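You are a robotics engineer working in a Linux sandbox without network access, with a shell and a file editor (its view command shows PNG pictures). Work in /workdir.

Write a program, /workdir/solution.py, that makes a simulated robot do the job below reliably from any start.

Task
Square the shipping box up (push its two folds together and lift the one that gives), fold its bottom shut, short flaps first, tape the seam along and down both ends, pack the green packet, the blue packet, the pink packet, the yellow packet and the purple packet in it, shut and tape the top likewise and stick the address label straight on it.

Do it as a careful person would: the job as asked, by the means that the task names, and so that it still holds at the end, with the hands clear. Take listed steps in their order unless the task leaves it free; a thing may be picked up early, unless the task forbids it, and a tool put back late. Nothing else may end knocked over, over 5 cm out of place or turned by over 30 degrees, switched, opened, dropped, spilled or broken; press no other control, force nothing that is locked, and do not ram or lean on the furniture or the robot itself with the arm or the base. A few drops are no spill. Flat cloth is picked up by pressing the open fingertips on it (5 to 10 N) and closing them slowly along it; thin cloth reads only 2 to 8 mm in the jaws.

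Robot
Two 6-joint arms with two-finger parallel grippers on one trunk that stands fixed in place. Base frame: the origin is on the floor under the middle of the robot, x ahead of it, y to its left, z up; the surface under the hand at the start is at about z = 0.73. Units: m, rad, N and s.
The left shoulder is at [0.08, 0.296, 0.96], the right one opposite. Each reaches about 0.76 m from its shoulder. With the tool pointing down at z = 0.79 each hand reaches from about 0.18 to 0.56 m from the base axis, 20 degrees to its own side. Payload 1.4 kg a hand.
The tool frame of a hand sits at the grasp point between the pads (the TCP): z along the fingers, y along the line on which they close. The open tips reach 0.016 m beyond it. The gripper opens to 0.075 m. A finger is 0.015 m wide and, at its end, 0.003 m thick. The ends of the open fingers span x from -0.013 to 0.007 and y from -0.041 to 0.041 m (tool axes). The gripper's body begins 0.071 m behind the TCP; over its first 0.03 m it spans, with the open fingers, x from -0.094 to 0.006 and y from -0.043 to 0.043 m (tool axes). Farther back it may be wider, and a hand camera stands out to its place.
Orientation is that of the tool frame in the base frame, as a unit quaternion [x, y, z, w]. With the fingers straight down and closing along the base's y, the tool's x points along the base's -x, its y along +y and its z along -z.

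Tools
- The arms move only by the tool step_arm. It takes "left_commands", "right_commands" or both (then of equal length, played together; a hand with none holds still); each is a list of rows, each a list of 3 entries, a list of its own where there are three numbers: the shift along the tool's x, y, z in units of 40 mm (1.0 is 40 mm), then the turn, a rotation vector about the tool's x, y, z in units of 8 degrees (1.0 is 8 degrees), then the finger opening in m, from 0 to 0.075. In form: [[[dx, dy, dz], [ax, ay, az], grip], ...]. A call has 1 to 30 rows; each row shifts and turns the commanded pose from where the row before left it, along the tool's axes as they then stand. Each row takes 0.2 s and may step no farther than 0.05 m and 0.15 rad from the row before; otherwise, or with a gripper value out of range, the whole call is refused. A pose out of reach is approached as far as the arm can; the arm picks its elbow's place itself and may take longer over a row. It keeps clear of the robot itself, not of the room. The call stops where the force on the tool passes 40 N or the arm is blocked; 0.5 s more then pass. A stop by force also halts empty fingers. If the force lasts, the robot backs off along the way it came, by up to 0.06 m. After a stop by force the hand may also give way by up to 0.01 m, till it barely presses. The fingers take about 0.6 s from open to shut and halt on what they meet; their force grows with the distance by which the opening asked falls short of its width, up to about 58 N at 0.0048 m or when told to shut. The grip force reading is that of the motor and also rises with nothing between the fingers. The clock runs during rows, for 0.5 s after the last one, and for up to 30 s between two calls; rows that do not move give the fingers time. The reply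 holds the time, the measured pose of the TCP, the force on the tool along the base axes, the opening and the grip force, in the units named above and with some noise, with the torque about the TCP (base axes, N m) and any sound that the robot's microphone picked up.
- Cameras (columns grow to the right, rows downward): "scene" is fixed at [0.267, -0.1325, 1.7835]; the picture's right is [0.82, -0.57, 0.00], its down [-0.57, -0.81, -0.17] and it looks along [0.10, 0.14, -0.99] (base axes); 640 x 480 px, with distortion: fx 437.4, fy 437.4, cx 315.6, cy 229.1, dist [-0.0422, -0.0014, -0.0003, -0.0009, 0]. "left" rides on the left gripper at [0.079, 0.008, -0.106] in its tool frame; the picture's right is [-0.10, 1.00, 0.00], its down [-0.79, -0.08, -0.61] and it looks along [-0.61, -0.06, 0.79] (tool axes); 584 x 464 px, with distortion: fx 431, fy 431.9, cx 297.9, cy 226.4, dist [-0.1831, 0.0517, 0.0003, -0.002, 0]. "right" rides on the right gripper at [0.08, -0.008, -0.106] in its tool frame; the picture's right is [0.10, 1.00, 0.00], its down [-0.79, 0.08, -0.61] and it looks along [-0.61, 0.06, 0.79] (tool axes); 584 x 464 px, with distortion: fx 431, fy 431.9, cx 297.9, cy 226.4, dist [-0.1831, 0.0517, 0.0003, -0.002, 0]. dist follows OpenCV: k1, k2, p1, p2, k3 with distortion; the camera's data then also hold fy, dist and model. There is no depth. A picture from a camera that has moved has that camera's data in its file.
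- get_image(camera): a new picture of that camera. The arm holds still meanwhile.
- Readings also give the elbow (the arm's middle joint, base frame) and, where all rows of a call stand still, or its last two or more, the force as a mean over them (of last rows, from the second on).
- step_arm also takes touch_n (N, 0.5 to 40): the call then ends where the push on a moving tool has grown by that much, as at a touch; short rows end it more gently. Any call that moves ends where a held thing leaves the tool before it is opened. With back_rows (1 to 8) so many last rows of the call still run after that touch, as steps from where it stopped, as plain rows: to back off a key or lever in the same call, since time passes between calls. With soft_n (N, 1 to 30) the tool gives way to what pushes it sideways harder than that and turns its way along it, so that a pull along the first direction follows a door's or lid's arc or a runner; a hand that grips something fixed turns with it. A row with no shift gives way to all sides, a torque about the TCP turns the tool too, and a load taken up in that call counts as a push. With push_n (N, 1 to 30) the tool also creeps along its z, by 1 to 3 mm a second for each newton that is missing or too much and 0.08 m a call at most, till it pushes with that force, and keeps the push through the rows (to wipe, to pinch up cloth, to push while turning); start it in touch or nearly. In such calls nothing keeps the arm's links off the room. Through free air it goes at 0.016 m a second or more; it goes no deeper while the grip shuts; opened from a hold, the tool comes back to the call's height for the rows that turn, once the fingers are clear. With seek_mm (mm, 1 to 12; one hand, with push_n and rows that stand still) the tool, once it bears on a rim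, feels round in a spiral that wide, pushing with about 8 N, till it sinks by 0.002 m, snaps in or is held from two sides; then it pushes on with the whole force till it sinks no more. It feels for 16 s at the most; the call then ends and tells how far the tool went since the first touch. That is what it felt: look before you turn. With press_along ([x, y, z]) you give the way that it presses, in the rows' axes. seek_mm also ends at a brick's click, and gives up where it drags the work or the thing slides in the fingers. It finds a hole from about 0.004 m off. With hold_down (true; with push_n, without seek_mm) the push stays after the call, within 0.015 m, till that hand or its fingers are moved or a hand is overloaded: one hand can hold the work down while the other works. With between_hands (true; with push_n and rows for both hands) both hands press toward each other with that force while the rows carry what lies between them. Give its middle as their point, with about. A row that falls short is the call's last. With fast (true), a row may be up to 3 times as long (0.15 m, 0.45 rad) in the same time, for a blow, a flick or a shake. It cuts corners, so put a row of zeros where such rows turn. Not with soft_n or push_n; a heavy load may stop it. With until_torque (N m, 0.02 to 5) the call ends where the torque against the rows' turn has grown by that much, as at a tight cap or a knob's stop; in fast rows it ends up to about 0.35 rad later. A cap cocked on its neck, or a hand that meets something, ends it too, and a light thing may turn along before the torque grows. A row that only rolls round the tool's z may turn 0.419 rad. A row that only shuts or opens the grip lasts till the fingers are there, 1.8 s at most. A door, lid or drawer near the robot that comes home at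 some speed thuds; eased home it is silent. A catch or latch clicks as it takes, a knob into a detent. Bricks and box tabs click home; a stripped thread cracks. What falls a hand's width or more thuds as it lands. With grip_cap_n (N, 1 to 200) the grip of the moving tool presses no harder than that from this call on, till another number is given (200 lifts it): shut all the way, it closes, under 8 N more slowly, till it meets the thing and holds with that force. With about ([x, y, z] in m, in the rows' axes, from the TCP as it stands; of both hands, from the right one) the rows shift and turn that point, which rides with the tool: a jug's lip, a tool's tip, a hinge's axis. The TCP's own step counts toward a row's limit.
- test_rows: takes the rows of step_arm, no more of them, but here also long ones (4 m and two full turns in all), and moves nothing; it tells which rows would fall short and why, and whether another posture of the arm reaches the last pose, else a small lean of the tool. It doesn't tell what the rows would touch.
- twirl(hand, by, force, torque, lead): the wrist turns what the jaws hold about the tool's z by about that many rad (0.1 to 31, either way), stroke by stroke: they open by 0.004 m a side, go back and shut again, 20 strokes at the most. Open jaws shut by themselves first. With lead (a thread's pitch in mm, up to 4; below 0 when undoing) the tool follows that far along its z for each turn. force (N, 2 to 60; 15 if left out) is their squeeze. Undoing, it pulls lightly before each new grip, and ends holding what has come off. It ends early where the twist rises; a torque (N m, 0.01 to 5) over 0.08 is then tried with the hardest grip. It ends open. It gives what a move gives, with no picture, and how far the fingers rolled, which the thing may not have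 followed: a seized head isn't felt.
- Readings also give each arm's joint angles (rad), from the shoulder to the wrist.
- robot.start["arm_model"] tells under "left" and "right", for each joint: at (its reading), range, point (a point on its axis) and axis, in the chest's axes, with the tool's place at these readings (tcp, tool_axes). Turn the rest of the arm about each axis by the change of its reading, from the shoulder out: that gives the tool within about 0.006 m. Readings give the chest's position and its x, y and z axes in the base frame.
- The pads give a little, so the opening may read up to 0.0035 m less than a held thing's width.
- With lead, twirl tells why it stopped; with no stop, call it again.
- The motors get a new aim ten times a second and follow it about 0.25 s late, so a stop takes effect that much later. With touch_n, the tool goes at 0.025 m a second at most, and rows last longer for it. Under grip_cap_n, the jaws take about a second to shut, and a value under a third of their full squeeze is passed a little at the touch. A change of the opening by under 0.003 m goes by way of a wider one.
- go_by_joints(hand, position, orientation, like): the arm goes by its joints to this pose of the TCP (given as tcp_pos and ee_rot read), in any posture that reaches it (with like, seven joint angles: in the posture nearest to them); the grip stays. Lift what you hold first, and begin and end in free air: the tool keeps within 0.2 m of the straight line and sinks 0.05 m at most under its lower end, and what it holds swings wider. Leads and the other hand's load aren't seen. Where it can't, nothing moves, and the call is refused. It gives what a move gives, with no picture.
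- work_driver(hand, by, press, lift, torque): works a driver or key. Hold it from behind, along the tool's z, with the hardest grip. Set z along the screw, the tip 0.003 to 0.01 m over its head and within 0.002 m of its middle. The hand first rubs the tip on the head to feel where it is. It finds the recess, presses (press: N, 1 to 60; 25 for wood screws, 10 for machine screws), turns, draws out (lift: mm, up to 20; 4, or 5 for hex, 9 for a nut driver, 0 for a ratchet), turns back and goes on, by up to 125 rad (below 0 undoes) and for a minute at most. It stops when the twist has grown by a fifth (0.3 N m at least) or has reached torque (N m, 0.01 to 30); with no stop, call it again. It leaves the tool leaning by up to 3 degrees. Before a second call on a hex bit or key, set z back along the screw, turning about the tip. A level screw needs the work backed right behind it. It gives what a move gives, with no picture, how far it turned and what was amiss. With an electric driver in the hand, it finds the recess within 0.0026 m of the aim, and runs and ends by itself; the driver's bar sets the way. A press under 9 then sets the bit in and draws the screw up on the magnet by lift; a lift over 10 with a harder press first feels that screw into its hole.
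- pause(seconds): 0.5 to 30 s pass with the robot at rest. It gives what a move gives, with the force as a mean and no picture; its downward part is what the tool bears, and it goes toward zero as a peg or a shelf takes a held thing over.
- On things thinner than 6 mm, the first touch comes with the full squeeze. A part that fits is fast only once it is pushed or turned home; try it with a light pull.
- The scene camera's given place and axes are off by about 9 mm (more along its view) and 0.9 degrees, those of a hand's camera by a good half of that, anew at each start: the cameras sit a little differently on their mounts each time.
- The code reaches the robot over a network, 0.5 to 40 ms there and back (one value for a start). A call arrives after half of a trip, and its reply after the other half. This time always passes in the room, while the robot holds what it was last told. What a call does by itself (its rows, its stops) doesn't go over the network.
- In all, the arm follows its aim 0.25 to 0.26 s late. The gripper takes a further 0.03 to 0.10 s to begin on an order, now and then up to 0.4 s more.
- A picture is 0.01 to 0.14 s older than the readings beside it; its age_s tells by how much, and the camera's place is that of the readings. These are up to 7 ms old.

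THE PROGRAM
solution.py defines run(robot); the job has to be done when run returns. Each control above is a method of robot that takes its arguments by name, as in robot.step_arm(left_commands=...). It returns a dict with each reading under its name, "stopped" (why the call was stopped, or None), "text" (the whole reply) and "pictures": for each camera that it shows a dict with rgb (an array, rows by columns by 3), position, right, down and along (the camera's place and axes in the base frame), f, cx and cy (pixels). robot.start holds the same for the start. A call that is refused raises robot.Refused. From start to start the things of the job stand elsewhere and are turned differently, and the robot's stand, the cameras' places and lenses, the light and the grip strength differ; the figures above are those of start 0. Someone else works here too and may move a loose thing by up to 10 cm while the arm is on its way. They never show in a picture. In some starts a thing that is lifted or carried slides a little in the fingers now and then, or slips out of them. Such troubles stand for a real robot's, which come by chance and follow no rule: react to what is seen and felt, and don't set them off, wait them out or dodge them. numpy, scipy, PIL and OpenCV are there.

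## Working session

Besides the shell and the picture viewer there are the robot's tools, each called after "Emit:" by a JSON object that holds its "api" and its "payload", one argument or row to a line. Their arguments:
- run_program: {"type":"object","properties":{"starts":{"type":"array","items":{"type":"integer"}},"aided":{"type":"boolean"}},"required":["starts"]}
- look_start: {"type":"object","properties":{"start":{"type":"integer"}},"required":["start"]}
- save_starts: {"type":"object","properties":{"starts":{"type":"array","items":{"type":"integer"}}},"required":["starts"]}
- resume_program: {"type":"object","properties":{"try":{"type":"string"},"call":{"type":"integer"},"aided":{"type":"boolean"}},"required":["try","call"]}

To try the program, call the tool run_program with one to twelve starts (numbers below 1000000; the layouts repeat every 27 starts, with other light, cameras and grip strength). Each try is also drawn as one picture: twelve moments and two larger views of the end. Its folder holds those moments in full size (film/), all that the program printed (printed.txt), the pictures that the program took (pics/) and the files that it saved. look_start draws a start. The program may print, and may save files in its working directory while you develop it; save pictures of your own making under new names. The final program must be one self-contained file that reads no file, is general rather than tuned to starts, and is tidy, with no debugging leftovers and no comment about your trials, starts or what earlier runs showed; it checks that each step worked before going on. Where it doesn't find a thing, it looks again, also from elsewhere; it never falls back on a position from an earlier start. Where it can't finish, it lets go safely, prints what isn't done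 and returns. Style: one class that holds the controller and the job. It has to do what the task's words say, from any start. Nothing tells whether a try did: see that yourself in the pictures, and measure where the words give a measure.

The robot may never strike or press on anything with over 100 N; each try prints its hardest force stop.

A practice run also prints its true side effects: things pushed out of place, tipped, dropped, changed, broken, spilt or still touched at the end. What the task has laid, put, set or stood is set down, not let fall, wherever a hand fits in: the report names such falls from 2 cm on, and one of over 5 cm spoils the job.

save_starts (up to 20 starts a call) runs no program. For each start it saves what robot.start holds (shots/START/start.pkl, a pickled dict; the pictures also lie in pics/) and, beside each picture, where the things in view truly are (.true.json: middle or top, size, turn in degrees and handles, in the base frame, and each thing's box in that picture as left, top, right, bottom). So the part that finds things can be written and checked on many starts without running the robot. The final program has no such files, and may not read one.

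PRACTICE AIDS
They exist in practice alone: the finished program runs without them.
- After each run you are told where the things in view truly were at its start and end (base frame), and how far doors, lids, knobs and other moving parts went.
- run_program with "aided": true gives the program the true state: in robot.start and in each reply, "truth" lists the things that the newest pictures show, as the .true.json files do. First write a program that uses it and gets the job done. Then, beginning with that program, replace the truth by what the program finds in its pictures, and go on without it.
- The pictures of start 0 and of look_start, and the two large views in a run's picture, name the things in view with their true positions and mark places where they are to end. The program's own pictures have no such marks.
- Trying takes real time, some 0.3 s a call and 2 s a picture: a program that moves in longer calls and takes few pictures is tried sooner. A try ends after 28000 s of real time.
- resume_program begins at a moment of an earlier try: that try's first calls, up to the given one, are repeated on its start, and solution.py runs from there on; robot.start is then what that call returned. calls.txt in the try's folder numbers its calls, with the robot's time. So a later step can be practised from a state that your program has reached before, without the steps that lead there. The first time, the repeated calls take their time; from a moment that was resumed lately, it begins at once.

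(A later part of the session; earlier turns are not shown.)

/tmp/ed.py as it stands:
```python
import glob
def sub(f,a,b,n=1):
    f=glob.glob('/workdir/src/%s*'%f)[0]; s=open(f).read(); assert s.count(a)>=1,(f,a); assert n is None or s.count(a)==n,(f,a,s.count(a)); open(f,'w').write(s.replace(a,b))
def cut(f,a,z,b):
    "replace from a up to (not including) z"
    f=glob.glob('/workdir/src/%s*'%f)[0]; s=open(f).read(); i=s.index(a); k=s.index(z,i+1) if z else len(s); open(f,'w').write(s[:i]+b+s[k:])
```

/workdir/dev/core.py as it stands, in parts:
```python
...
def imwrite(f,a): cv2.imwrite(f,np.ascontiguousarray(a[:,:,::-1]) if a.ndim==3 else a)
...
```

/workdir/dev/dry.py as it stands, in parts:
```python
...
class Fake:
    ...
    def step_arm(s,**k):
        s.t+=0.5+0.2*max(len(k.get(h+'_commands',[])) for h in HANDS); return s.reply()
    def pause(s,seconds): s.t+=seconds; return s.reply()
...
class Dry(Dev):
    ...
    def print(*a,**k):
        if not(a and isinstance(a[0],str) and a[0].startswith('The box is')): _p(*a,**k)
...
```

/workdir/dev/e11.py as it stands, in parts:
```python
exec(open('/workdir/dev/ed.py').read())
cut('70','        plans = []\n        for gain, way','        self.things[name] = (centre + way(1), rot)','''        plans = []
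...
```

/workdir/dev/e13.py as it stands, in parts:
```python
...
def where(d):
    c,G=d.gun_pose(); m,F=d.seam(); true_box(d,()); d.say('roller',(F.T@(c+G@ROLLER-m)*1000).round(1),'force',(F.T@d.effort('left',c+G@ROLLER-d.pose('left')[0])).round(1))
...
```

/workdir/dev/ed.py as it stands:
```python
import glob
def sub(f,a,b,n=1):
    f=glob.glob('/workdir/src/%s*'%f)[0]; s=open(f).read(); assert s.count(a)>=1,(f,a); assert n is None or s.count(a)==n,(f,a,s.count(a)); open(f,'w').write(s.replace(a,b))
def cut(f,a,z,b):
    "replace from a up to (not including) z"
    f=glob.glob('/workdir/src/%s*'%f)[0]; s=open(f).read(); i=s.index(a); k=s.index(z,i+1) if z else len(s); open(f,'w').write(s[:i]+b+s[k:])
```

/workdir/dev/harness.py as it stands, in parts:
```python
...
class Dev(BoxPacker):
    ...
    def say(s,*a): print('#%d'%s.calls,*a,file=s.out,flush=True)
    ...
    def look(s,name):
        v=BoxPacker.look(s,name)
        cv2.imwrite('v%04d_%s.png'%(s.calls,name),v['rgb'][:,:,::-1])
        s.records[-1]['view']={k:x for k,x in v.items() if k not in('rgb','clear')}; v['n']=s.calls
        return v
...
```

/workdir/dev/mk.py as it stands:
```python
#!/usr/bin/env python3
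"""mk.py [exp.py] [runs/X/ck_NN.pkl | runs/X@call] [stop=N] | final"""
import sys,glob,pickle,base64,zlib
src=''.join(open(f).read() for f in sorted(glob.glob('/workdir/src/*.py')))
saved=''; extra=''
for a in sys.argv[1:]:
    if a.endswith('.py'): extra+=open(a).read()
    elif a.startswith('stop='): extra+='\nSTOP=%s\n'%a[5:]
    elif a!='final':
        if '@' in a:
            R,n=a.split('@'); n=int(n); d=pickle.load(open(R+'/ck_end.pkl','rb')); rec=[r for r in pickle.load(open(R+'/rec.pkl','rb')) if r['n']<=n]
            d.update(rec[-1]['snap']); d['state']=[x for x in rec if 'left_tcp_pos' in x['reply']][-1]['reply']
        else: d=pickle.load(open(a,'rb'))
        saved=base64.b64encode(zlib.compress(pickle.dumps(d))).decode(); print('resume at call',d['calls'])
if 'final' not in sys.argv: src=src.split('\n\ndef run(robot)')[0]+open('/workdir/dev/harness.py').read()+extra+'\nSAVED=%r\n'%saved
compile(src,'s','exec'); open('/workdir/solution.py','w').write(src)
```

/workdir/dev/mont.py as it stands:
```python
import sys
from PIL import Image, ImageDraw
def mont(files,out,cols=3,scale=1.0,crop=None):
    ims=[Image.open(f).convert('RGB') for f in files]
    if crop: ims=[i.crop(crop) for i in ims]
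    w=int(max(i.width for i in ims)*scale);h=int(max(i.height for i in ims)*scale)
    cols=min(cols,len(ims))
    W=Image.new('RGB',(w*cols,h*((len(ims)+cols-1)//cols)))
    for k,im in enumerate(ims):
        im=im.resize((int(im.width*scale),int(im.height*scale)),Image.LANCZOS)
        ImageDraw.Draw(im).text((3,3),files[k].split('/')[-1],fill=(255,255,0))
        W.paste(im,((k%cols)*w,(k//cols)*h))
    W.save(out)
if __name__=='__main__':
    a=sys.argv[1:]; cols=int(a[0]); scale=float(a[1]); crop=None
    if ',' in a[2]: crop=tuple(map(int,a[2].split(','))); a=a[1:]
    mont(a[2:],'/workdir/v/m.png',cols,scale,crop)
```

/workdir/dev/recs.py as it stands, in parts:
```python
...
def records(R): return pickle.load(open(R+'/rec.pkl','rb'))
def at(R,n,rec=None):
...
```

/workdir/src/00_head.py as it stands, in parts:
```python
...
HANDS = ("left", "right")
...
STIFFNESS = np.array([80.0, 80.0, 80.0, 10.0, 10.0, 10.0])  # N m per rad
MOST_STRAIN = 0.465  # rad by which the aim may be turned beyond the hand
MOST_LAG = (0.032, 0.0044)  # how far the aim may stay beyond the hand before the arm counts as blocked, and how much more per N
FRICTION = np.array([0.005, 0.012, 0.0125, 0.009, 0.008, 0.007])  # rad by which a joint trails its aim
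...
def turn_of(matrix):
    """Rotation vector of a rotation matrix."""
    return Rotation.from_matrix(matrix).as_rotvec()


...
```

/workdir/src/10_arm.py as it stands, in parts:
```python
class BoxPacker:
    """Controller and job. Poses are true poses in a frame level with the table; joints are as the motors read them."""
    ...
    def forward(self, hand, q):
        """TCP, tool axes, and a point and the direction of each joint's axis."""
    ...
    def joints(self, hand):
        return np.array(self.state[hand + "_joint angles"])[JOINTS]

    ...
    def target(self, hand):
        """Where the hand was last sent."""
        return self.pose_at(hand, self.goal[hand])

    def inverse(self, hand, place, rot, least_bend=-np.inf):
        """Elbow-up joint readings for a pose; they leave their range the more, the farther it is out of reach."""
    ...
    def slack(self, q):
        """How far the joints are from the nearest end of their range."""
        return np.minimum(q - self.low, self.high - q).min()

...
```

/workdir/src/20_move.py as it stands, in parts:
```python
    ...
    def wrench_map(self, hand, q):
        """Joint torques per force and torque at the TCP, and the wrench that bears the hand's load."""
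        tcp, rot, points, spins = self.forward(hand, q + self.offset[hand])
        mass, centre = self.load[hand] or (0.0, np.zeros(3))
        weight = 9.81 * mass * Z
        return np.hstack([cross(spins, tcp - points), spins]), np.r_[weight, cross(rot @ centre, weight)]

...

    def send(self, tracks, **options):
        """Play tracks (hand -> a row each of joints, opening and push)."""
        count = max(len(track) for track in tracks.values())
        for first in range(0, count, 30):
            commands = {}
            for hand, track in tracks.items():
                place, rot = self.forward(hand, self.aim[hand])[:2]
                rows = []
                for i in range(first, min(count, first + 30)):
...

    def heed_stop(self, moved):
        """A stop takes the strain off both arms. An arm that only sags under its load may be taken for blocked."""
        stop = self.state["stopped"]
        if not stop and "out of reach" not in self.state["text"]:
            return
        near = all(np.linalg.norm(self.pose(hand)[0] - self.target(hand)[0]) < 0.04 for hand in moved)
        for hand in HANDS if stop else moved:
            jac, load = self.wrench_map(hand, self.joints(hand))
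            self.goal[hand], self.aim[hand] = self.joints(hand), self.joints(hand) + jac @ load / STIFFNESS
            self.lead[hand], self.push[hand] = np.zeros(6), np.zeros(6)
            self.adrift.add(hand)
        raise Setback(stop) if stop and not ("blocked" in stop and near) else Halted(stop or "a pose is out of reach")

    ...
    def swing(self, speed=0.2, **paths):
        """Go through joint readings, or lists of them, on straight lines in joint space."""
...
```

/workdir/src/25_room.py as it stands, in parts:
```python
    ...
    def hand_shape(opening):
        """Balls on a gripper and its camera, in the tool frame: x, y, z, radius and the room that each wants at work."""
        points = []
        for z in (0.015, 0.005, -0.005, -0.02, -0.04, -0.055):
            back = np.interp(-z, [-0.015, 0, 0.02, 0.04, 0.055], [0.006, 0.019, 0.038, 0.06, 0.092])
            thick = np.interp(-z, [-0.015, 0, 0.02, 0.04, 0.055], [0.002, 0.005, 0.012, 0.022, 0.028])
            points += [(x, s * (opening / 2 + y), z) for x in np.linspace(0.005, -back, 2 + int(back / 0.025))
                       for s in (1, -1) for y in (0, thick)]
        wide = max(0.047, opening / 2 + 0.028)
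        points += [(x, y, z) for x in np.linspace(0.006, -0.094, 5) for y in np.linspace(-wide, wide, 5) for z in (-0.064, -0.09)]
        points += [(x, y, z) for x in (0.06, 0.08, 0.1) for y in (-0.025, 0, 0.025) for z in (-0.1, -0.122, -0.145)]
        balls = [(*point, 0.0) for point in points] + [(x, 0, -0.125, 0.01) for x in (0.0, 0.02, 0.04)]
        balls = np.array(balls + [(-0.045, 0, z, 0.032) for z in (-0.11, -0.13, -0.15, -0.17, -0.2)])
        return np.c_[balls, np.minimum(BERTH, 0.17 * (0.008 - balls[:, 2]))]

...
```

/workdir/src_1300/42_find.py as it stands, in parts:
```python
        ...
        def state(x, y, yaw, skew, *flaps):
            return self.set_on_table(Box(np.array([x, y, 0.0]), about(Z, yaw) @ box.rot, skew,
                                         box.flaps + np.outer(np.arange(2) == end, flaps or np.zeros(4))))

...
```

```bash
cd /workdir && ls runs/060_start109/v02[6-9]* runs/060_start109/v03[0-4]*left*; python3 dev/mont.py 3 0.7 runs/060_start109/v0272_left.png runs/060_start109/v0286_left.png runs/060_start109/v0284_scene.png; cat > /tmp/g.py <<'E'
exec(open('/workdir/dev/recs.py').read())
rec=records('runs/060_start109')
for r in rec:
    if 269<=r['n']<=297 and 'left_joint angles' in r['reply']: print(r['n'],r['name'],'%.1f'%r['reply']['clock'],np.array(r['reply']['left_joint angles']).round(3),'aim',r['snap']['aim']['left'].round(3),r['reply']['left_ft_force'])
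E
python3 /tmp/g.py; cat src/30_calib.py | head -75
```

```text
runs/060_start109/v0265_scene.png
runs/060_start109/v0268_scene.png
runs/060_start109/v0270_scene.png
runs/060_start109/v0272_left.png
runs/060_start109/v0282_scene.png
runs/060_start109/v0284_scene.png
runs/060_start109/v0286_left.png
runs/060_start109/v0291_scene.png
runs/060_start109/v0293_scene.png
runs/060_start109/v0295_left.png
runs/060_start109/v0309_left.png
runs/060_start109/v0318_left.png
runs/060_start109/v0334_left.png
runs/060_start109/v0338_left.png
269 step_arm 700.3 [ 0.216  1.15   0.     0.688  1.147  1.52  -0.785] aim [ 0.216  1.203  0.616  1.194  1.505 -0.795] [-11.9, 2.8, -1.1]
271 pause 701.4 [ 0.216  1.159  0.     0.684  1.164  1.518 -0.785] aim [ 0.216  1.203  0.616  1.194  1.505 -0.795] [-13.9, 2.8, -0.9]
273 step_arm 704.0 [ 0.225  1.269  0.     0.529  1.121  1.553 -0.789] aim [ 0.227  1.36   0.482  1.154  1.505 -0.802] [-16.0, 3.9, 7.2]
274 step_arm 704.9 [ 0.227  1.295  0.     0.578  1.127  1.578 -0.798] aim [ 0.227  1.36   0.482  1.154  1.505 -0.802] [11.3, -2.8, -1.3]
275 step_arm 706.6 [ 0.225  1.279  0.     0.578  1.115  1.573 -0.796] aim [ 0.227  1.295  0.578  1.127  1.578 -0.798] [8.9, -2.1, -1.7]
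276 step_arm 707.8 [ 0.223  1.225  0.     0.562  1.173  1.566 -0.798] aim [ 0.227  1.275  0.503  1.211  1.579 -0.797] [-21.9, 5.4, -2.9]
277 go_by_joints 708.6 [ 0.225  1.25   0.     0.592  1.173  1.569 -0.798] aim [ 0.227  1.275  0.503  1.211  1.579 -0.797] [11.1, -2.3, -1.5]
278 go_by_joints 709.4 [ 0.225  1.25   0.     0.592  1.169  1.569 -0.798] aim [ 0.227  1.275  0.503  1.211  1.579 -0.797] [12.4, -2.6, -1.3]
279 go_by_joints 710.2 [ 0.227  1.236  0.     0.522  1.185  1.574 -0.796] aim [ 0.227  1.275  0.503  1.211  1.579 -0.797] [1.5, -1.1, 2.6]
280 step_arm 713.5 [-0.443 -0.51   0.     1.885  1.14   1.553 -0.003] aim [-0.455 -0.512  1.912  1.091  1.562  0.007] [1.5, -0.5, 3.6]
281 step_arm 714.3 [-0.445 -0.511  0.     1.885  1.119  1.555  0.003] aim [-0.455 -0.512  1.912  1.091  1.562  0.007] [1.6, 0.3, 4.2]
283 step_arm 727.8 [ 0.211  1.162  0.     0.635  1.169  1.536 -0.763] aim [ 0.217  1.22   0.583  1.211  1.518 -0.772] [-11.9, 3.0, -0.2]
285 pause 728.9 [ 0.213  1.196  0.     0.621  1.189  1.531 -0.764] aim [ 0.217  1.22   0.583  1.211  1.518 -0.772] [-12.3, 2.9, -1.1]
287 step_arm 731.6 [ 0.215  1.199  0.     0.642  1.178  1.536 -0.764] aim [ 0.218  1.184  0.634  1.18   1.539 -0.768] [10.2, -2.2, -0.7]
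288 step_arm 732.7 [ 0.215  1.18   0.     0.55   1.201  1.536 -0.764] aim [ 0.218  1.215  0.515  1.288  1.54  -0.767] [-14.4, 3.3, -2.6]
289 step_arm 735.9 [-0.436 -0.506  0.     1.89   1.121  1.583  0.01 ] aim [-0.455 -0.512  1.912  1.091  1.578  0.007] [0.9, -0.2, 3.1]
290 step_arm 736.6 [-0.436 -0.508  0.     1.887  1.114  1.583  0.01 ] aim [-0.455 -0.512  1.912  1.091  1.578  0.007] [2.4, 1.2, 4.0]
292 step_arm 751.5 [ 0.222  1.182  0.     0.583  1.197  1.548 -0.796] aim [ 0.228  1.223  0.579  1.218  1.536 -0.799] [-8.3, 2.7, 1.8]
294 pause 752.5 [ 0.222  1.201  0.     0.6    1.208  1.545 -0.796] aim [ 0.228  1.223  0.579  1.218  1.536 -0.799] [-12.8, 2.4, -0.3]
296 step_arm 755.4 [ 0.222  1.218  0.     0.597  1.227  1.546 -0.798] aim [ 0.223  1.189  0.612  1.212  1.542 -0.803] [10.7, -2.0, -0.5]
297 step_arm 756.7 [ 0.222  1.178  0.     0.553  1.197  1.546 -0.799] aim [ 0.223  1.225  0.484  1.313  1.544 -0.802] [-21.1, 4.4, -3.8]
    # ---------------------------------------------------------------- cameras

    def camera_pose(self, name, q=None):
        place, rot = self.mount[name]
        if name == "scene":
            return place, rot
        tcp, tool = self.pose_at(name, self.joints(name) if q is None else q)
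        return tcp + tool @ place, tool @ rot

    def look(self, name):
        """A new picture, with the calibrated place of its camera. A hand first comes to rest."""
        if name in HANDS:
            self.state = self.robot.pause(seconds=0.5)
        place, rot = self.camera_pose(name)
        view = dict(name=name, rgb=np.ascontiguousarray(self.robot.get_image(camera=name)["pictures"][name]["rgb"]),
                    place=place, rot=rot, q=None if name == "scene" else self.joints(name))
        return dict(view, clear=self.clear_of_robot(view))

    def project(self, view, points):
        """Pixels of points; those behind the camera or far outside its lens come out negative."""
        matrix, (k1, k2, p1, p2, _) = self.lens[view["name"]]
        local = (points - view["place"]) @ view["rot"]
        depth = np.maximum(local[..., 2], 1e-3)
        x, y = local[..., 0] / depth, local[..., 1] / depth
        r2 = x * x + y * y
        gain = 1 + k1 * r2 + k2 * r2 * r2
        u = (x * gain + 2 * p1 * x * y + p2 * (r2 + 2 * x * x)) * matrix[0, 0] + matrix[0, 2]
        v = (y * gain + 2 * p2 * x * y + p1 * (r2 + 2 * y * y)) * matrix[1, 1] + matrix[1, 2]
        return np.where((r2 < 1.5)[..., None], np.stack([u, v], -1), -99.0)

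    def undistort(self, view, pixels):
        matrix, dist = self.lens[view["name"]]
        pixels = np.asarray(pixels, float).reshape(-1, 1, 2)
        return cv2.undistortPointsIter(pixels, matrix, dist, None, None, (3, 30, 1e-6))[:, 0]

    def rays(self, view, pixels):
        flat = self.undistort(view, pixels)
        rays = np.c_[flat, np.ones(len(flat))] @ view["rot"].T
        return rays / np.linalg.norm(rays, axis=1)[:, None]

    def on_plane(self, view, pixels, height):
        rays = self.rays(view, pixels)
        return view["place"] + rays * ((height - view["place"][2]) / rays[:, 2:])

    def clear_of_robot(self, view):
        """Mask of the pixels that the arms do not cover."""
        mask, focal = np.full(view["rgb"].shape[:2], 255, np.uint8), self.lens[view["name"]][0][0, 0]
        for hand in HANDS:
            if hand == view["name"]:
                own = dict(zip(("place", "rot"), self.mount[hand]), name=hand)
                for side in (1, -1):
                    pixels = self.project(own, (FINGER + Y * self.state[hand + "_finger_gap"] / 2) * [1, side, 1])
                    cv2.fillConvexPoly(mask, cv2.convexHull(pixels[pixels[:, 1] > 0].astype(np.int32)), 0)
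                mask[int(0.77 * len(mask)):] = 0
                continue
            balls = self.body(hand, self.joints(hand))
            sizes = focal * (1.3 * balls[:, 3] + 0.016) / np.maximum((balls[:, :3] - view["place"]) @ view["rot"][:, 2], 0.05)
            for (u, v), size in zip(self.project(view, balls[:, :3]), sizes):
                if u != -99:
                    cv2.circle(mask, (int(u), int(v)), int(size), 0, -1)
        return mask

    # ---------------------------------------------------------------- calibration

    def find_tracks(self, views):
        """Features seen in three or more views: rows of (view, point, x, y) and a first guess of the points."""
        sift, matcher = cv2.SIFT_create(1500, contrastThreshold=0.012, enable_precise_upscale=True), cv2.BFMatcher()
        found = []
        for view in views:
            grey = cv2.cvtColor(view["rgb"], cv2.COLOR_RGB2GRAY)
            keys, codes = sift.detectAndCompute(grey, view["clear"])
            found.append((self.undistort(view, [key.pt for key in keys]), np.sqrt(codes / codes.sum(1)[:, None])))
        parent = {}

        def root(node):
```

View /workdir/v/m.png

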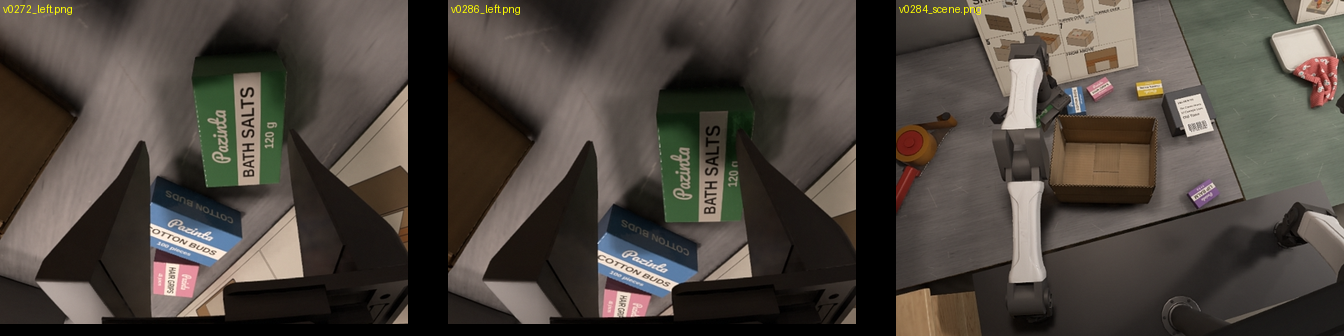

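```bash
cd /workdir && cat > dev/e41.py <<'E'
def main(d):
    def watch(tag):
        Q=[]
        for i in range(7):
            r=d.robot.pause(seconds=0.5+0.03*i); Q.append(d.joints('left'))
        Q=np.array(Q); d.say(tag,'span',Q.max(0)-Q.min(0),'err',Q.mean(0)-d.aim['left'],r['left_ft_force']); d.say(Q[:,1:4].T)
    for tag,q in (('a',[0.217,1.21,0.59,1.2,1.52,-0.77]),('b',[0.217,1.12,0.7,1.2,1.52,-0.77]),('c',[0.217,1.05,0.8,1.2,1.52,-0.77]),('d',[0.217,1.21,0.59,1.1,1.52,-0.77]),('e',[0.217,1.21,0.59,1.2,1.52,0])):
        try:
            d.swing(0.2,left=np.array(q)+[0,-0.3,0.2,0,0,0]); d.swing(0.2,left=np.array(q)); watch(tag)
            v=BoxPacker.look(d,'left'); cv2.imwrite('x%s.png'%tag,v['rgb'][:,:,::-1])
        except Setback as e: d.say(e)
E
python3 dev/mk.py dev/e41.py; grep leaflet runs/060_start109/log.txt | cut -c1-300
```

```text
#58 edge 0.200 leaflet [0.641 0.164 0.729] box [0.351 0.121 0.736] 4 {'label': [0.43, -0.17], 'gun': [0.39, 0.43], 'green': [0.55, 0.25], 'blue': [0.57, 0.14], 'pink': [0.6, 0.06], 'yellow': [0.56, -0.08], 'purple': [0.23, -0.16]}
```

Emit:
{"api": "run_program", "payload": {
  "starts": [109],
  "aided": true
}}

```text
start 109: the program ran to its end; ended at 57 s after 55 calls; force stops 1, the hardest at 40 N; side effects: none; picture: runs/062_start109/film.png
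truly, at the start (base frame, m): shipping box middle [0.365, 0.185, 0.732], turned -90.0 degrees; green packet middle [0.57, 0.216, 0.746], turned 122.0 degrees; shipping box inside top [0.32, 0.185, 0.818], turned -90.0 degrees; blue packet middle [0.581, 0.106, 0.745], turned -4.0 degrees; pink packet middle [0.605, 0.025, 0.742], turned -71.0 degrees; yellow packet middle [0.564, -0.117, 0.744], turned 83.0 degrees; purple packet middle [0.222, -0.171, 0.742], turned 108.0 degrees; address label middle [0.43, -0.2, 0.805], turned -90.0 degrees; shipping box back wall middle [0.365, 0.015, 0.742], turned to 178.0 degrees (shut 90.0, open 0.0); shipping box back bottom flap middle [0.271, 0.015, 0.742], turned to 0.0 degrees (shut 90.0, open 0.0); shipping box back top flap middle [0.459, 0.015, 0.742], turned to 0.0 degrees (shut 90.0, open 0.0); label feeder middle [0.456, -0.2, 0.767], turned -90.0 degrees; shipping box left bottom flap middle [0.275, 0.22, 0.739], turned to 0.0 degrees (shut 90.0, open 0.0); shipping box left wall middle [0.365, 0.22, 0.739], turned to 2.0 degrees (shut 90.0, open 0.0); shipping box front bottom flap middle [0.271, 0.185, 0.732], turned to 0.0 degrees (shut 90.0, open 0.0); shipping box left top flap middle [0.455, 0.22, 0.739], turned to 0.0 degrees (shut 90.0, open 0.0)
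truly, at the end (base frame, m): green packet middle [0.571, 0.216, 0.746], turned 122.0 degrees; shipping box inside top [0.32, 0.185, 0.818], turned -90.0 degrees; blue packet middle [0.581, 0.106, 0.745], turned -4.0 degrees; pink packet middle [0.605, 0.025, 0.742], turned -71.0 degrees; yellow packet middle [0.564, -0.117, 0.744], turned 83.0 degrees; purple packet middle [0.222, -0.171, 0.742], turned 108.0 degrees; address label middle [0.43, -0.2, 0.805], turned -90.0 degrees; shipping box front top flap middle [0.459, 0.185, 0.732], turned to 0.0 degrees (shut 90.0, open 0.0); shipping box left top flap middle [0.455, 0.22, 0.739], turned to 0.0 degrees (shut 90.0, open 0.0); shipping box left wall middle [0.365, 0.22, 0.739], turned to 2.0 degrees (shut 90.0, open 0.0); shipping box back top flap middle [0.459, 0.015, 0.742], turned to 0.0 degrees (shut 90.0, open 0.0); shipping box back wall middle [0.365, 0.015, 0.742], turned to 178.0 degrees (shut 90.0, open 0.0); shipping box back bottom flap middle [0.271, 0.015, 0.742], turned to 0.0 degrees (shut 90.0, open 0.0); parcel leaflet middle [0.754, 0.1, 0.863], turned -90.0 degrees; red tape gun middle [0.424, 0.409, 0.759], turned 10.0 degrees; label feeder middle [0.456, -0.2, 0.767], turned -90.0 degrees
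truly, parts that move: shipping box back wall turns from 90 (shut) to 0 (open) degrees: 178 at the start, 178 to 178 on the way, 178 at the end; shipping box back bottom flap turns from 90 (shut) to 0 (open) degrees: 0 at the start, 0 to 0 on the way, 0 at the end; shipping box back top flap turns from 90 (shut) to 0 (open) degrees: 0 at the start, 0 to 0 on the way, 0 at the end; shipping box left bottom flap turns from 90 (shut) to 0 (open) degrees: 0 at the start, 0 to 0 on the way, 0 at the end; shipping box left wall turns from 90 (shut) to 0 (open) degrees: 2 at the start, 2 to 2 on the way, 2 at the end; shipping box front bottom flap turns from 90 (shut) to 0 (open) degrees: 0 at the start, 0 to 0 on the way, 0 at the end; shipping box left top flap turns from 90 (shut) to 0 (open) degrees: 0 at the start, 0 to 0 on the way, 0 at the end; shipping box front top flap turns from 90 (shut) to 0 (open) degrees: 0 at the start, 0 to 0 on the way, 0 at the end
```

```bash
cd /workdir && grep -v swing runs/062_start109/log.txt | cut -c1-200 | grep -v "^#[0-9]*   " ; grep -i stop runs/062_start109/log.txt | cut -c1-250
```

```text
#9 a span [0.002 0.031 0.042 0.012 0.    0.002] err [-0.003  0.022 -0.005 -0.003  0.005  0.007] [10.3, -2.6, -0.7]
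#9 [[1.222 1.223 1.25  1.253 1.253 1.253 1.253]
 [0.541 0.562 0.574 0.583 0.583 0.583 0.583]
 [1.182 1.18  1.192 1.192 1.19  1.19  1.19 ]]
#20 b span [0.    0.001 0.002 0.    0.    0.   ] err [ 0.    -0.01   0.018 -0.011  0.005  0.009] [-5.2, 0.4, -0.1]
#20 [[1.121 1.122 1.122 1.122 1.122 1.122 1.122]
 [0.707 0.705 0.705 0.705 0.705 0.705 0.705]
 [1.18  1.18  1.18  1.18  1.18  1.18  1.18 ]]
#31 c span [0.    0.002 0.001 0.    0.    0.   ] err [-0.004  0.005  0.011 -0.011  0.003  0.009] [-8.3, 1.6, -0.8]
#31 [[1.066 1.066 1.068 1.068 1.068 1.068 1.068]
 [0.799 0.799 0.799 0.799 0.798 0.798 0.798]
 [1.18  1.18  1.18  1.18  1.18  1.18  1.18 ]]
#42 d span [0.    0.    0.004 0.002 0.    0.   ] err [-0.002 -0.025  0.062 -0.038  0.005  0.009] [-9.9, 1.8, -0.6]
#42 [[1.197 1.197 1.197 1.197 1.197 1.197 1.197]
 [0.641 0.641 0.639 0.639 0.639 0.639 0.637]
 [1.052 1.052 1.054 1.054 1.054 1.054 1.054]]
#53 e span [0.    0.002 0.001 0.002 0.    0.   ] err [-0.002 -0.048  0.104 -0.06   0.003  0.007] [-9.6, 2.7, -0.5]
#53 [[1.173 1.173 1.175 1.175 1.175 1.175 1.175]
 [0.682 0.682 0.682 0.681 0.681 0.681 0.681]
 [1.148 1.148 1.148 1.148 1.148 1.15  1.15 ]]
#55 END t=57 cpu=0
#5   watch 6.3 stopped (left hand): the force on the tool passed its limit at 40 N (the readings are from after the stop); the commanded pose is now the measured one stopped (left hand): the force on the tool passed its limit at 40 N (the readings ar
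```

```bash
cd /workdir && cat src/65_tape* src/50_turn*; grep -n "slack(" src/*
```

```text
    # ---------------------------------------------------------------- taping

    def roller_way(self, along, height, tilt, normal=0.0, force=0.0):
        """The gun, nose down and tilted, with its roller on a point of the box; the surface's normal is turned from upright."""
        middle, frame = self.seam()
        outward = frame @ about(Y, normal) @ Z
        rot = frame @ about(Z, self.veer * np.clip(along / END, 0, 1)) @ about(Y, -tilt) @ np.column_stack([-Z, -X, Y])
        return self.gun_way(middle + frame @ [along, 0, height] + outward * ROLLER_RADIUS, rot, ROLLER, -outward * force)

    def tape_route(self):
        """The gun's poses from the near wall over the top to the far wall, the cut and the way back."""
        tail = TAILS[self.upper_end()]
        return [self.roller_way(*place) for place in (
            (-END - 0.014, 0.05, 0, -90), (-END - 0.014, -tail, 0, -90), (-END, -tail, 0, -90, WALL_PRESS), (-END, 0.014, 0, -90),
            *((along, 0, tilt, 0, TOP_PRESS) for along, tilt in ((0.03 - END, 0), (-0.06, 0), (0, -10), (0.06, -25), (0.085, LAST_TILT))),
            (END + 0.018, 0.01, LAST_TILT), (END, -tail, LAST_TILT, 90, WALL_PRESS),
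            (END + 0.02, -tail, CUT_TILT, 90), (END + 0.02, 0.015, CUT_TILT, 90))]

    def tape_room(self):
        """How much room the gun and its arm would have to tape the box where it stands."""
        with self.supposing(self.with_flaps([*SHORT, *LONG], 90), True):
            route = self.tape_route()
            return self.rate("left", route, [self.blocks()] * len(route))[0]

    def plan_beside(self, part, make, low, high, scenes, **search):
        """The right hand's best route to a hold beside a part of the gun's track; it has to seem free to the robot as well."""
        with self.supposing(self.box, True):
            track = self.tape_route()[part]
            sweep = np.vstack([self.body("left", self.inverse("left", *way[:2]), 0.022) for way in track])
            aimed = np.vstack([self.as_aimed("left", way, 0.022) for way in track])

        def judge(floor, *values):
            score, route, path = self.rate("right", make(*values), scenes, [None] * (len(scenes) - 1) + [sweep], floor)
            if score > floor:
                holding = self.as_aimed("right", self.bear_down("right", route[-1], HOLD_PRESS), route[-1].opening)
                score = min(score, 1.3 * self.room(holding, scenes[-1], aimed)[1])
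            return score, route, path

        return self.best_of(judge, low, high, **search)

    def plan_hold(self):
        """A way for the right hand to hold the box down while the gun passes."""
        middle, frame = self.seam()

        def route(along, *angles):
            return [self.astride(middle + frame @ [along, -0.062, height], *angles) for height in (0.025, 0.002)]

        return self.plan_beside(slice(5, None), route, [-0.04, 40, 30], [0.03, 110, 70],
                                [self.blocks(self.with_flaps([*SHORT, *LONG], 90))] * 2, first=[-0.03, 85, 35])

    def roller(self):
        """Where the roller's axle is, along the seam, across it and above it."""
        (middle, frame), (centre, rot) = self.seam(), self.gun_pose()
        return (centre + rot @ ROLLER - middle) @ frame

    def roll_tape(self, speed, *places):
        """Roll through places on the box. Returns what was heard: tape rips off the roll, and a strip ends with a snap."""
        self.sounds = []
        self.move(speed, left=[self.roller_way(*place) for place in places])
        return self.sounds

    def cut_tape(self, tail):
        """Tilt the blade into the tape till it snaps; the jolt may stop the arm. Returns what was heard."""
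        heard = []
        for tilt in (CUT_TILT, CUT_TILT + 5, CUT_TILT + 10):
            with suppress(Setback):
                self.roll_tape(0.04, (END, -tail, tilt, 90, 2.0))
            heard += self.sounds
            if "snap" in heard:
                return heard
        raise Setback("the tape isn't cut")

    def tape_seam(self):
        """Roll the tape up the near wall, along the seam and down the far wall, and cut it. The right hand holds the box.

        Under pressure the roller would jump at the box's edges and leave gaps, so it is lifted round them.
        """
        self.travel("left", self.posture("left", *self.tape_route()[0][:2]), speed=0.15)
        self.sight_gun(0.0)
        self.check(self.find_veer() > 0.15, "the gun has slid in the jaws")
        tail, hold = TAILS[self.upper_end()], self.plan_hold()
        self.move(0.08, left=[self.tape_route()[0], self.roller_way(-END - 0.014, 0.025 - tail, 0, -90)])
        near = self.roll_tape(0.03, (-END - 0.014, -tail, 0, -90), (-END, -tail, 0, -90), *[(-END, -tail, 0, -90, WALL_PRESS)] * 4,
                              (-END, -0.017, 0, -90, WALL_PRESS))
        wall = self.roller()[0] + ROLLER_RADIUS
        top = self.roll_tape(0.05, (wall, -0.017, 0, -90), (wall - 0.002, 0.014, 0, -90), (wall + 0.014, 0.002, 0))
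        top += self.roll_tape(0.04, (wall + 0.014, 0, 0), (wall + 0.014, 0, 0, 0, TOP_PRESS))
        self.check(self.roller()[2] > -0.005, "the roller didn't get onto the box")
        with suppress(Halted):  # the robot may stop the gun short of its other arm
            self.roll_tape(0.05, (-0.06, 0, 0, 0, TOP_PRESS))
        top += self.sounds
        self.check("rip" in top, "the tape doesn't take")
        self.springy, self.hold_down = False, None
        self.resync()
        self.sight_gun(0.007)
        top += self.roll_tape(0.05, (max(self.roller()[0], -0.06) if self.push["left"].any() else self.roller()[0], 0, 0, 0, TOP_PRESS))
        level = self.roller()[2] - ROLLER_RADIUS
        place, tool = self.target("right")
        self.move(0.12, right=[Way(place, tool), Way(place + Z * 0.02, tool), hold.route[0], self.bear_down("right", hold.route[1], HOLD_PRESS)])
        top += self.roll_tape(0.05, (0, 0, -10, 0, TOP_PRESS), (0.06, 0, -25, 0, TOP_PRESS), (0.085, 0, LAST_TILT, 0, TOP_PRESS))
        last = END - 0.012 - (self.roller()[0] - 0.085)
        top += self.roll_tape(0.03, (last, 0, LAST_TILT, 0, TOP_PRESS))
        far = self.roll_tape(0.05, (last, level, LAST_TILT), (END + 0.018, level, LAST_TILT), (END + 0.004, level - 0.014, LAST_TILT, 90))
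        far += self.roll_tape(0.04, (END, level - 0.014, LAST_TILT, 90), (END, level - 0.014, LAST_TILT, 90, WALL_PRESS))
        self.check(self.roller()[2] < level + 0.005, "the roller didn't get over the far edge")
        far += self.roll_tape(0.03, (END, -tail, LAST_TILT, 90, WALL_PRESS))
        cut = self.cut_tape(tail)
        self.move(0.08, left=self.tape_route()[-2:])
        self.move(0.12, right=hold.route[::-1])
        self.check("rip" in near and "rip" in far + cut and top.count("rip") >= 6 and "snap" not in top + far, "the tape has a gap")
        self.check(self.sight_gun(0.007) < 0.02, "the tape has run off the seam")

    def ready_gun(self):
        self.stow_gun(self.box.centre[1] + 0.32)
        self.check(self.ready_grasp().score > 0.2, "the gun doesn't lie ready")

    def find_veer(self):
        """Let the gun veer as far as its reach needs. Returns the room that it then has."""
        rooms = {}
        for self.veer in (0, 3, 6, 9):
            rooms[self.veer] = min(self.tape_room(), 0.8)
        self.veer = max(rooms, key=rooms.get)
        return rooms[self.veer]

    def aim_tape(self):
        """See where the box has got to under the hand that holds it, and that the gun can follow its seam."""
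        views = self.peek("left", self.seam()[0] + Z * 0.005, 0.3)
        self.check(self.follow("box", views + [self.look("scene")], 0.0)[0] > 0.25, "the box isn't in sight")
        if self.find_veer() < 0.3:
            self.hold_down = None
            raise Setback("the seam is out of the gun's reach")

    def seal(self):
        """Shut the long flaps of the upper end over the short ones and tape them."""
        if not self.hold_down:
            self.veer = 0
            self.fold_short()
            choices = self.bring_box([0.3, 0.03, 15], [0.47, 0.22, 50], ((0.37, 0.06, 29), (0.425, 0.08, 32))[self.upper_end()],
                                     lambda: min(self.tape_room(), self.label_room() if self.upper_end() else np.inf),
                                     lambda: dict(self.plan_long(), hold=self.plan_hold()))
            self.ready_gun()
            self.fold_long({hand: choices[hand] for hand in ("right", "left")})
        self.aim_tape()
        self.ready_gun()
        self.take_gun(self.ready_grasp())
        self.tape_seam()

    # ---------------------------------------------------------------- turning the box

    def rolled(self, pair, x, y, bearing):
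        """States of the box as it is lifted, rolled a quarter turn away and set down, with its axis on a new bearing."""
        box, axis = self.box, self.box.rot[:, int(pair == LONG)]
        axis = axis * np.sign(axis[1])
        return [self.set_on_table(box._replace(centre=box.centre + ([x, y, 0] - box.centre) * share,
                                               rot=about(Z, (bearing - heading(axis)) * share) @ about(axis, 90 * share) @ box.rot), lift)
                for share, lift in zip(ROLLING, LIFTS)]

    def plan_roll(self, pair, states):
        """Routes that hold the box between two walls as in a lathe: open fingertips drive it and shut ones are a pivot.

        Till flaps keep the box square, the driving fingertips have to lie across the creases.
        """
        scenes, raised = [self.blocks(state) for state in states], 0.015 * (pair == LONG and abs(self.box.rot[2, 2]) < 0.5)
        grips = {hand: [(centre + rot @ [0, raised, CARD / 2 + 0.025 * (k in (0, len(states) - 1))], rot)
                        for k, (centre, rot, _) in enumerate(self.panels(state)[self.side_for(hand, pair)] for state in states)]
                 for hand in HANDS}

        def drive(hand, spin, *leans):
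            return [touch(point, rot @ about(Z, spin) @ about(Y, 180 + np.interp(share, [0, 1], leans)), OPEN)
                    for (point, rot), share in zip(grips[hand], ROLLING)]

        def pivot(hand, spin, across, down):
            return [touch(point, about(Z, heading(-rot[:, 2]) + across) @ about(Y, 90 + down) @ about(Z, spin), 0.0)
                    for point, rot in grips[hand]]

        plans = []
        for driver in HANDS:
            resting = self.choose(OTHER[driver], partial(pivot, OTHER[driver]), [-110, -35, 0], [110, 35, 40], scenes, tries=200)
            for spin, play in ((90, 30), (-90, 30)) if pair == SHORT else ((0, 60), (-110, 60), (110, 60)):
                plans.append({OTHER[driver]: resting, driver: self.choose(
                    driver, partial(drive, driver), [spin - play, -42, -42], [spin + play, 42, 42], scenes, tries=150)})
                if plans[-1][driver].score >= min(resting.score, 0.9):
                    break
            if min(choice.score for choice in plans[-1].values()) > 0.9:
                break
        return max(plans, key=lambda plan: min(choice.score for choice in plan.values()))

    def roll_box(self, pair, first):
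        """Roll the box a quarter turn, to a place near a first choice."""
        _, values, choices = self.find_spot(lambda *values: self.box_room(self.rolled(pair, *values)),
                                            lambda *values: self.plan_roll(pair, self.rolled(pair, *values)),
                                            [0.31, 0.08, first[2] - 15], [0.45, 0.26, first[2] + 15], first)
        self.carry_box(choices, self.rolled(pair, *values)[-1])

    def carry_box(self, choices, result):
        """Squeeze the box between both hands and take it along their routes."""
        self.approach("box", **choices)
        self.box, self.maybe = result, [self.box]
        routes = {hand: choice.route for hand, choice in choices.items()}
        pressed = {hand: [way._replace(push=unit(far.place + far.rot[:, 2] * 0.015 - way.place - way.rot[:, 2] * 0.015) * SQUEEZE)
                          for way, far in zip(routes[hand], routes[OTHER[hand]])] for hand in HANDS}
        self.move(0.04, **{hand: [routes[hand][1], pressed[hand][1]] for hand in HANDS})
        self.move(0.08, **{hand: route[2:-1] for hand, route in pressed.items()})
        self.move(0.05, **{hand: route[-2:] for hand, route in routes.items()})
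        self.take_stock()

    def stand_on_top(self):
        """Turn the squared box till its bottom is up."""
        self.square()
        if self.box.rot[2, 2] > -0.5:
            self.roll_box(SHORT, (0.38, 0.15, 90))
        self.check(self.box.rot[2, 2] < -0.5, "the box hasn't turned")

    def turn_over(self):
        """Turn the box onto an end wall and on till it stands on its bottom."""
        self.take_stock()
        if self.box.rot[2, 2] < -0.5:
            self.roll_box(LONG, (0.39, 0.16, 107))
        if abs(self.box.rot[2, 2]) < 0.5:
            self.roll_box(LONG, (0.38, 0.11, 115))
        self.check(self.box.rot[2, 2] > 0.5, "the box hasn't turned")

    def plan_steer(self, states):
        """The best route for either hand that pinches an upright long flap and slides the box."""
        states = [states[0], *states, states[-1]]
        scenes, plans = [self.blocks(state) for state in states], []

        def route(index, spin, along, lean):
            return [touch(centre + rot @ [along, FLAP / 2 - depth, 0], axes(-rot[:, 1], rot[:, 2] * spin) @ about(Y, lean), 0.04)
                    for (centre, rot, _), depth in zip((self.upper_flap(state, index) for state in states), [-0.025] + [0.02] * 5 + [-0.025])]

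        for hand in HANDS:
            for index in LONG:
                plans += [(hand, self.choose(hand, partial(route, index, spin), [-0.08, -60], [0.08, 60], scenes, tries=40)) for spin in (1, -1)]
        return dict([max(plans, key=lambda plan: plan[1].score)])

    def steer(self, x, y, swing):
        """Slide the box to a place, swinging it round: by an upright long flap, or else between both hands."""
        if self.flap_angle(LONG) > 20:
            states = self.slid(x, y, swing, ROLLING)
            return self.carry_box(self.plan_roll(LONG, states), states[-1])
        states = self.slid(x, y, swing)
        (hand, choice), = self.plan_steer(states).items()
        if choice.score < 0.5:
            states = self.slid(*states[2].centre[:2], swing / 2)
            (hand, choice), = self.plan_steer(states).items()
        self.approach("box", **{hand: choice})
        self.box, self.maybe = states[-1], states[:-1:2]
        self.move(0.07, **{hand: choice.route[1]})
        self.fingers(4, **{hand: 0.0})
        self.move(0.1, wait=1, **{hand: [way._replace(opening=0.0) for way in choice.route[2:-1]]})
        self.fingers(3, **{hand: 0.04})
        self.move(0.1, **{hand: choice.route[-1]})
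        self.take_stock()

    def bring_box(self, low, high, first, fit, plan):
        """Steer the box to a place and a heading of its seam where it has room and is fit for the work, unless it is so already.

        fit() rates the box's place quickly and plan() finds routes for it. Returns those for the place it ends in.
        """
        def states(x, y, bearing):
            return self.slid(x, y, bearing - heading(self.seam()[1][:, 0]))

        def there(rate, *values):
            with self.supposing(states(*values)[-1]):
                return rate()

        def room(x, y, bearing):
            return min(self.box_room(states(x, y, bearing)), there(fit, x, y, bearing),
                       *(there(fit, x + off, y, bearing + askew) + 0.35 for off in (-0.007, 0.007) for askew in (-2, 2)))

        wanted = 0.6
        for _ in range(4):
            if fit() > wanted:
                choices = plan()
                if min(choice.score for choice in choices.values()) > wanted:
                    return choices
            score, first, _ = self.find_spot(room, partial(there, plan), low, high, first)
            wanted = min(wanted, score - 0.25)
            self.check(score > 0, "there is no room to work on the box")
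            self.steer(*first[:2], first[2] - heading(self.seam()[1][:, 0]))
        raise Setback("the box doesn't get to its place")
src/10_arm.py:107:    def slack(self, q):
src/20_move.py:138:        shifts = [shift for shift in (Z * 0.015 - rot[:, 2] * 0.022, Z * 0.02) if self.slack(self.inverse(hand, place + shift, rot)) > 0.03]
src/25_room.py:70:        score = min(1.5, self.slack(path) / 0.12)
```

```bash
cd /workdir && cp -r src /tmp/src_060 && cat > /tmp/ed1.py <<'E'
exec(open('/workdir/dev/ed.py').read())
# ---- A
sub('00','MOST_LAG = (0.032, 0.0044)  # how far the aim may stay beyond the hand before the arm counts as blocked, and how much more per N',
    'MOST_LAG = (0.05, 0.004)  # how far the aim may stay beyond the hand before the arm counts as blocked, and how much more per N')
cut('20','    def send(self, tracks','    def heed_stop','''    def strain(self, hand, push):
        """How far the joints' aim has to lie beyond their goal, for their friction, the load and a push."""
        jac, load = self.wrench_map(hand, self.goal[hand])
        strain = self.lead[hand] + jac @ (push + load) / STIFFNESS
        return strain * min(1.0, MOST_STRAIN / (np.linalg.norm(jac[:, 3:].T @ strain) + 1e-9))

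    def row(self, hand, q, opening, push):
        """The next row of commands for a hand, toward joint readings."""
        self.lead[hand] = np.clip(self.lead[hand] + 4 * (q - self.goal[hand]), -FRICTION, FRICTION)
        self.goal[hand], self.grip[hand], self.push[hand] = q, opening, push
        place, rot = self.forward(hand, self.aim[hand])[:2]
        aim = np.clip(q + self.strain(hand, push), self.low + 0.02, self.high - 0.02)
        while True:
            new_place, new_rot = self.forward(hand, aim)[:2]
            shift, twist = rot.T @ (new_place - place), turn_of(rot.T @ new_rot)
            if np.linalg.norm(shift) < 0.049 and np.linalg.norm(twist) < 0.148:
                break
            aim = aim + 0.15 * (self.aim[hand] - aim)
        self.aim[hand] = aim
        return [(shift / 0.04).tolist(), (np.degrees(twist) / 8).tolist(), float(opening)]

    def seems_blocked(self, hand, share=1.0):
        """Whether the robot would take an arm that rests with a share of its push for blocked: far off its aim, with little force."""
        q, strain = self.goal[hand], self.strain(hand, self.push[hand] * share)
        force = np.linalg.lstsq(self.wrench_map(hand, q)[0], STIFFNESS * strain, rcond=None)[0][:3]
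        return np.linalg.norm(self.forward(hand, q + strain)[0] - self.target(hand)[0]) > MOST_LAG[0] + MOST_LAG[1] * np.linalg.norm(force)

    def settling_row(self, hand):
        """A last row that keeps an arm from seeming blocked: the motors take a load over from the friction, or a push is eased."""
        if self.seems_blocked(hand) and self.load[hand]:
            jac, load = self.wrench_map(hand, self.goal[hand])
            self.lead[hand] = 0.8 * FRICTION * np.sign(jac @ load)
        share = next((share for share in np.linspace(1, 0.5, 11) if not self.seems_blocked(hand, share)), 0.5)
        return self.row(hand, self.goal[hand], self.grip[hand], self.push[hand] * share)

    def send(self, tracks, **options):
        """Play tracks (hand -> a row each of joints, opening and push)."""
        count = max(len(track) for track in tracks.values())
        for first in range(0, count, 29):
            rows = {hand: [self.row(hand, *track[min(i, len(track) - 1)]) for i in range(first, min(count, first + 29))]
                    for hand, track in tracks.items()}
            if any(self.seems_blocked(hand) for hand in tracks):
                rows = {hand: rows[hand] + [self.settling_row(hand)] for hand in tracks}
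            self.state = self.robot.step_arm(**{hand + "_commands": rows[hand] for hand in tracks}, **options)
            self.sounds += (self.state.get("heard") or "").replace(",", " ").split()
            self.heed_stop(tracks)

''')
# ---- F
sub('10','''    def slack(self, q):
        """How far the joints are from the nearest end of their range."""
        return np.minimum(q - self.low, self.high - q).min()''','''    def slack(self, hand, q):
        """How far the joints are from the nearest end of their range. The more a wrist is bent in, the sooner a stretched arm shakes."""
        return np.minimum(q - self.low - np.eye(6)[2] * 1.7 * max(0.0, self.offset[hand][3]), self.high - q).min()''')
sub('20','''        shifts = [shift for shift in (Z * 0.015 - rot[:, 2] * 0.022, Z * 0.02) if self.slack(self.inverse(hand, place + shift, rot)) > 0.03]''',
'''        shifts = [shift for shift in (Z * 0.015 - rot[:, 2] * 0.022, Z * 0.02)
                  if self.slack(hand, self.inverse(hand, place + shift, rot)) > 0.03]''')
sub('25','self.slack(path)','self.slack(hand, path)')
# ---- hand shape
sub('25','''for z in (-0.064, -0.09)]
''','''for z in (-0.064, -0.09)]
        points += [(-0.095, y, -0.048) for y in np.linspace(-wide, wide, 5)]
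''')
E
python3 /tmp/ed1.py; cat > /tmp/g.py <<'E'
exec(open('/workdir/dev/recs.py').read())
import re,collections
cnt=collections.Counter(); ex=collections.defaultdict(list)
for R in sorted(glob.glob('runs/060_*')):
    rec=records(R); d=at(R,rec[-1]['n'],rec); where={}
    for l in open(R+'/log.txt'):
        m=re.match(r'#(\d+)   (\w+) ',l)
        if m: where[int(m[1])]=m[2]
    for r in rec:
        if r['name']!='step_arm' or r['n']<60: continue
        for k in('goal','lead','push','load','aim'): setattr(d,k,r['snap'][k])
        bl='blocked' in (r['reply']['stopped'] or '')
        for h in HANDS:
            if h+'_commands' in r['kw'] and d.seems_blocked(h):
                p0=np.linalg.norm(d.push[h][:3]); d.settling_row(h); p1=np.linalg.norm(d.push[h][:3])
                ex[where.get(r['n'])].append('%s:%s%.0f>%.0f%s%s'%(R[-3:],h[0],p0,p1,'B'*bl,'!'*int(d.seems_blocked(h))))
            elif bl: ex['missed'].append('%s#%d%s'%(R[-3:],r['n'],h[0]))
for k,v in ex.items(): print(k,len(v),*v[:40])
E
python3 /tmp/g.py
```

```text
missed 20 109#177l 109#177r 109#181r 109#185r 117#353l 117#353r 117#384l 117#384r 117#432l 117#432r 117#452l 117#452r 118#188r 118#217r 118#248r 118#295r 118#337r 118#367r 128#89l 128#107l
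travel 10 109:r11>11 109:l0>0B! 109:l0>0B! 109:l0>0! 118:l0>0! 118:l0>0! 118:l0>0! 118:l0>0 118:l0>0! 118:l0>0!
recover 9 109:l0>0! 118:l0>0 118:l0>0 118:l0>0 118:l0>0! 118:l0>0! 118:l0>0! 128:l0>0! 128:l0>0!
tape_seam 9 109:l0>0! 109:l0>0! 118:l0>0B! 118:l0>0B! 118:l0>0B! 118:l0>0B! 118:l0>0B! 118:l0>0B! 125:l0>0
pop_open 4 128:r12>8B 128:r12>8B 128:r12>8 128:r11>7
```

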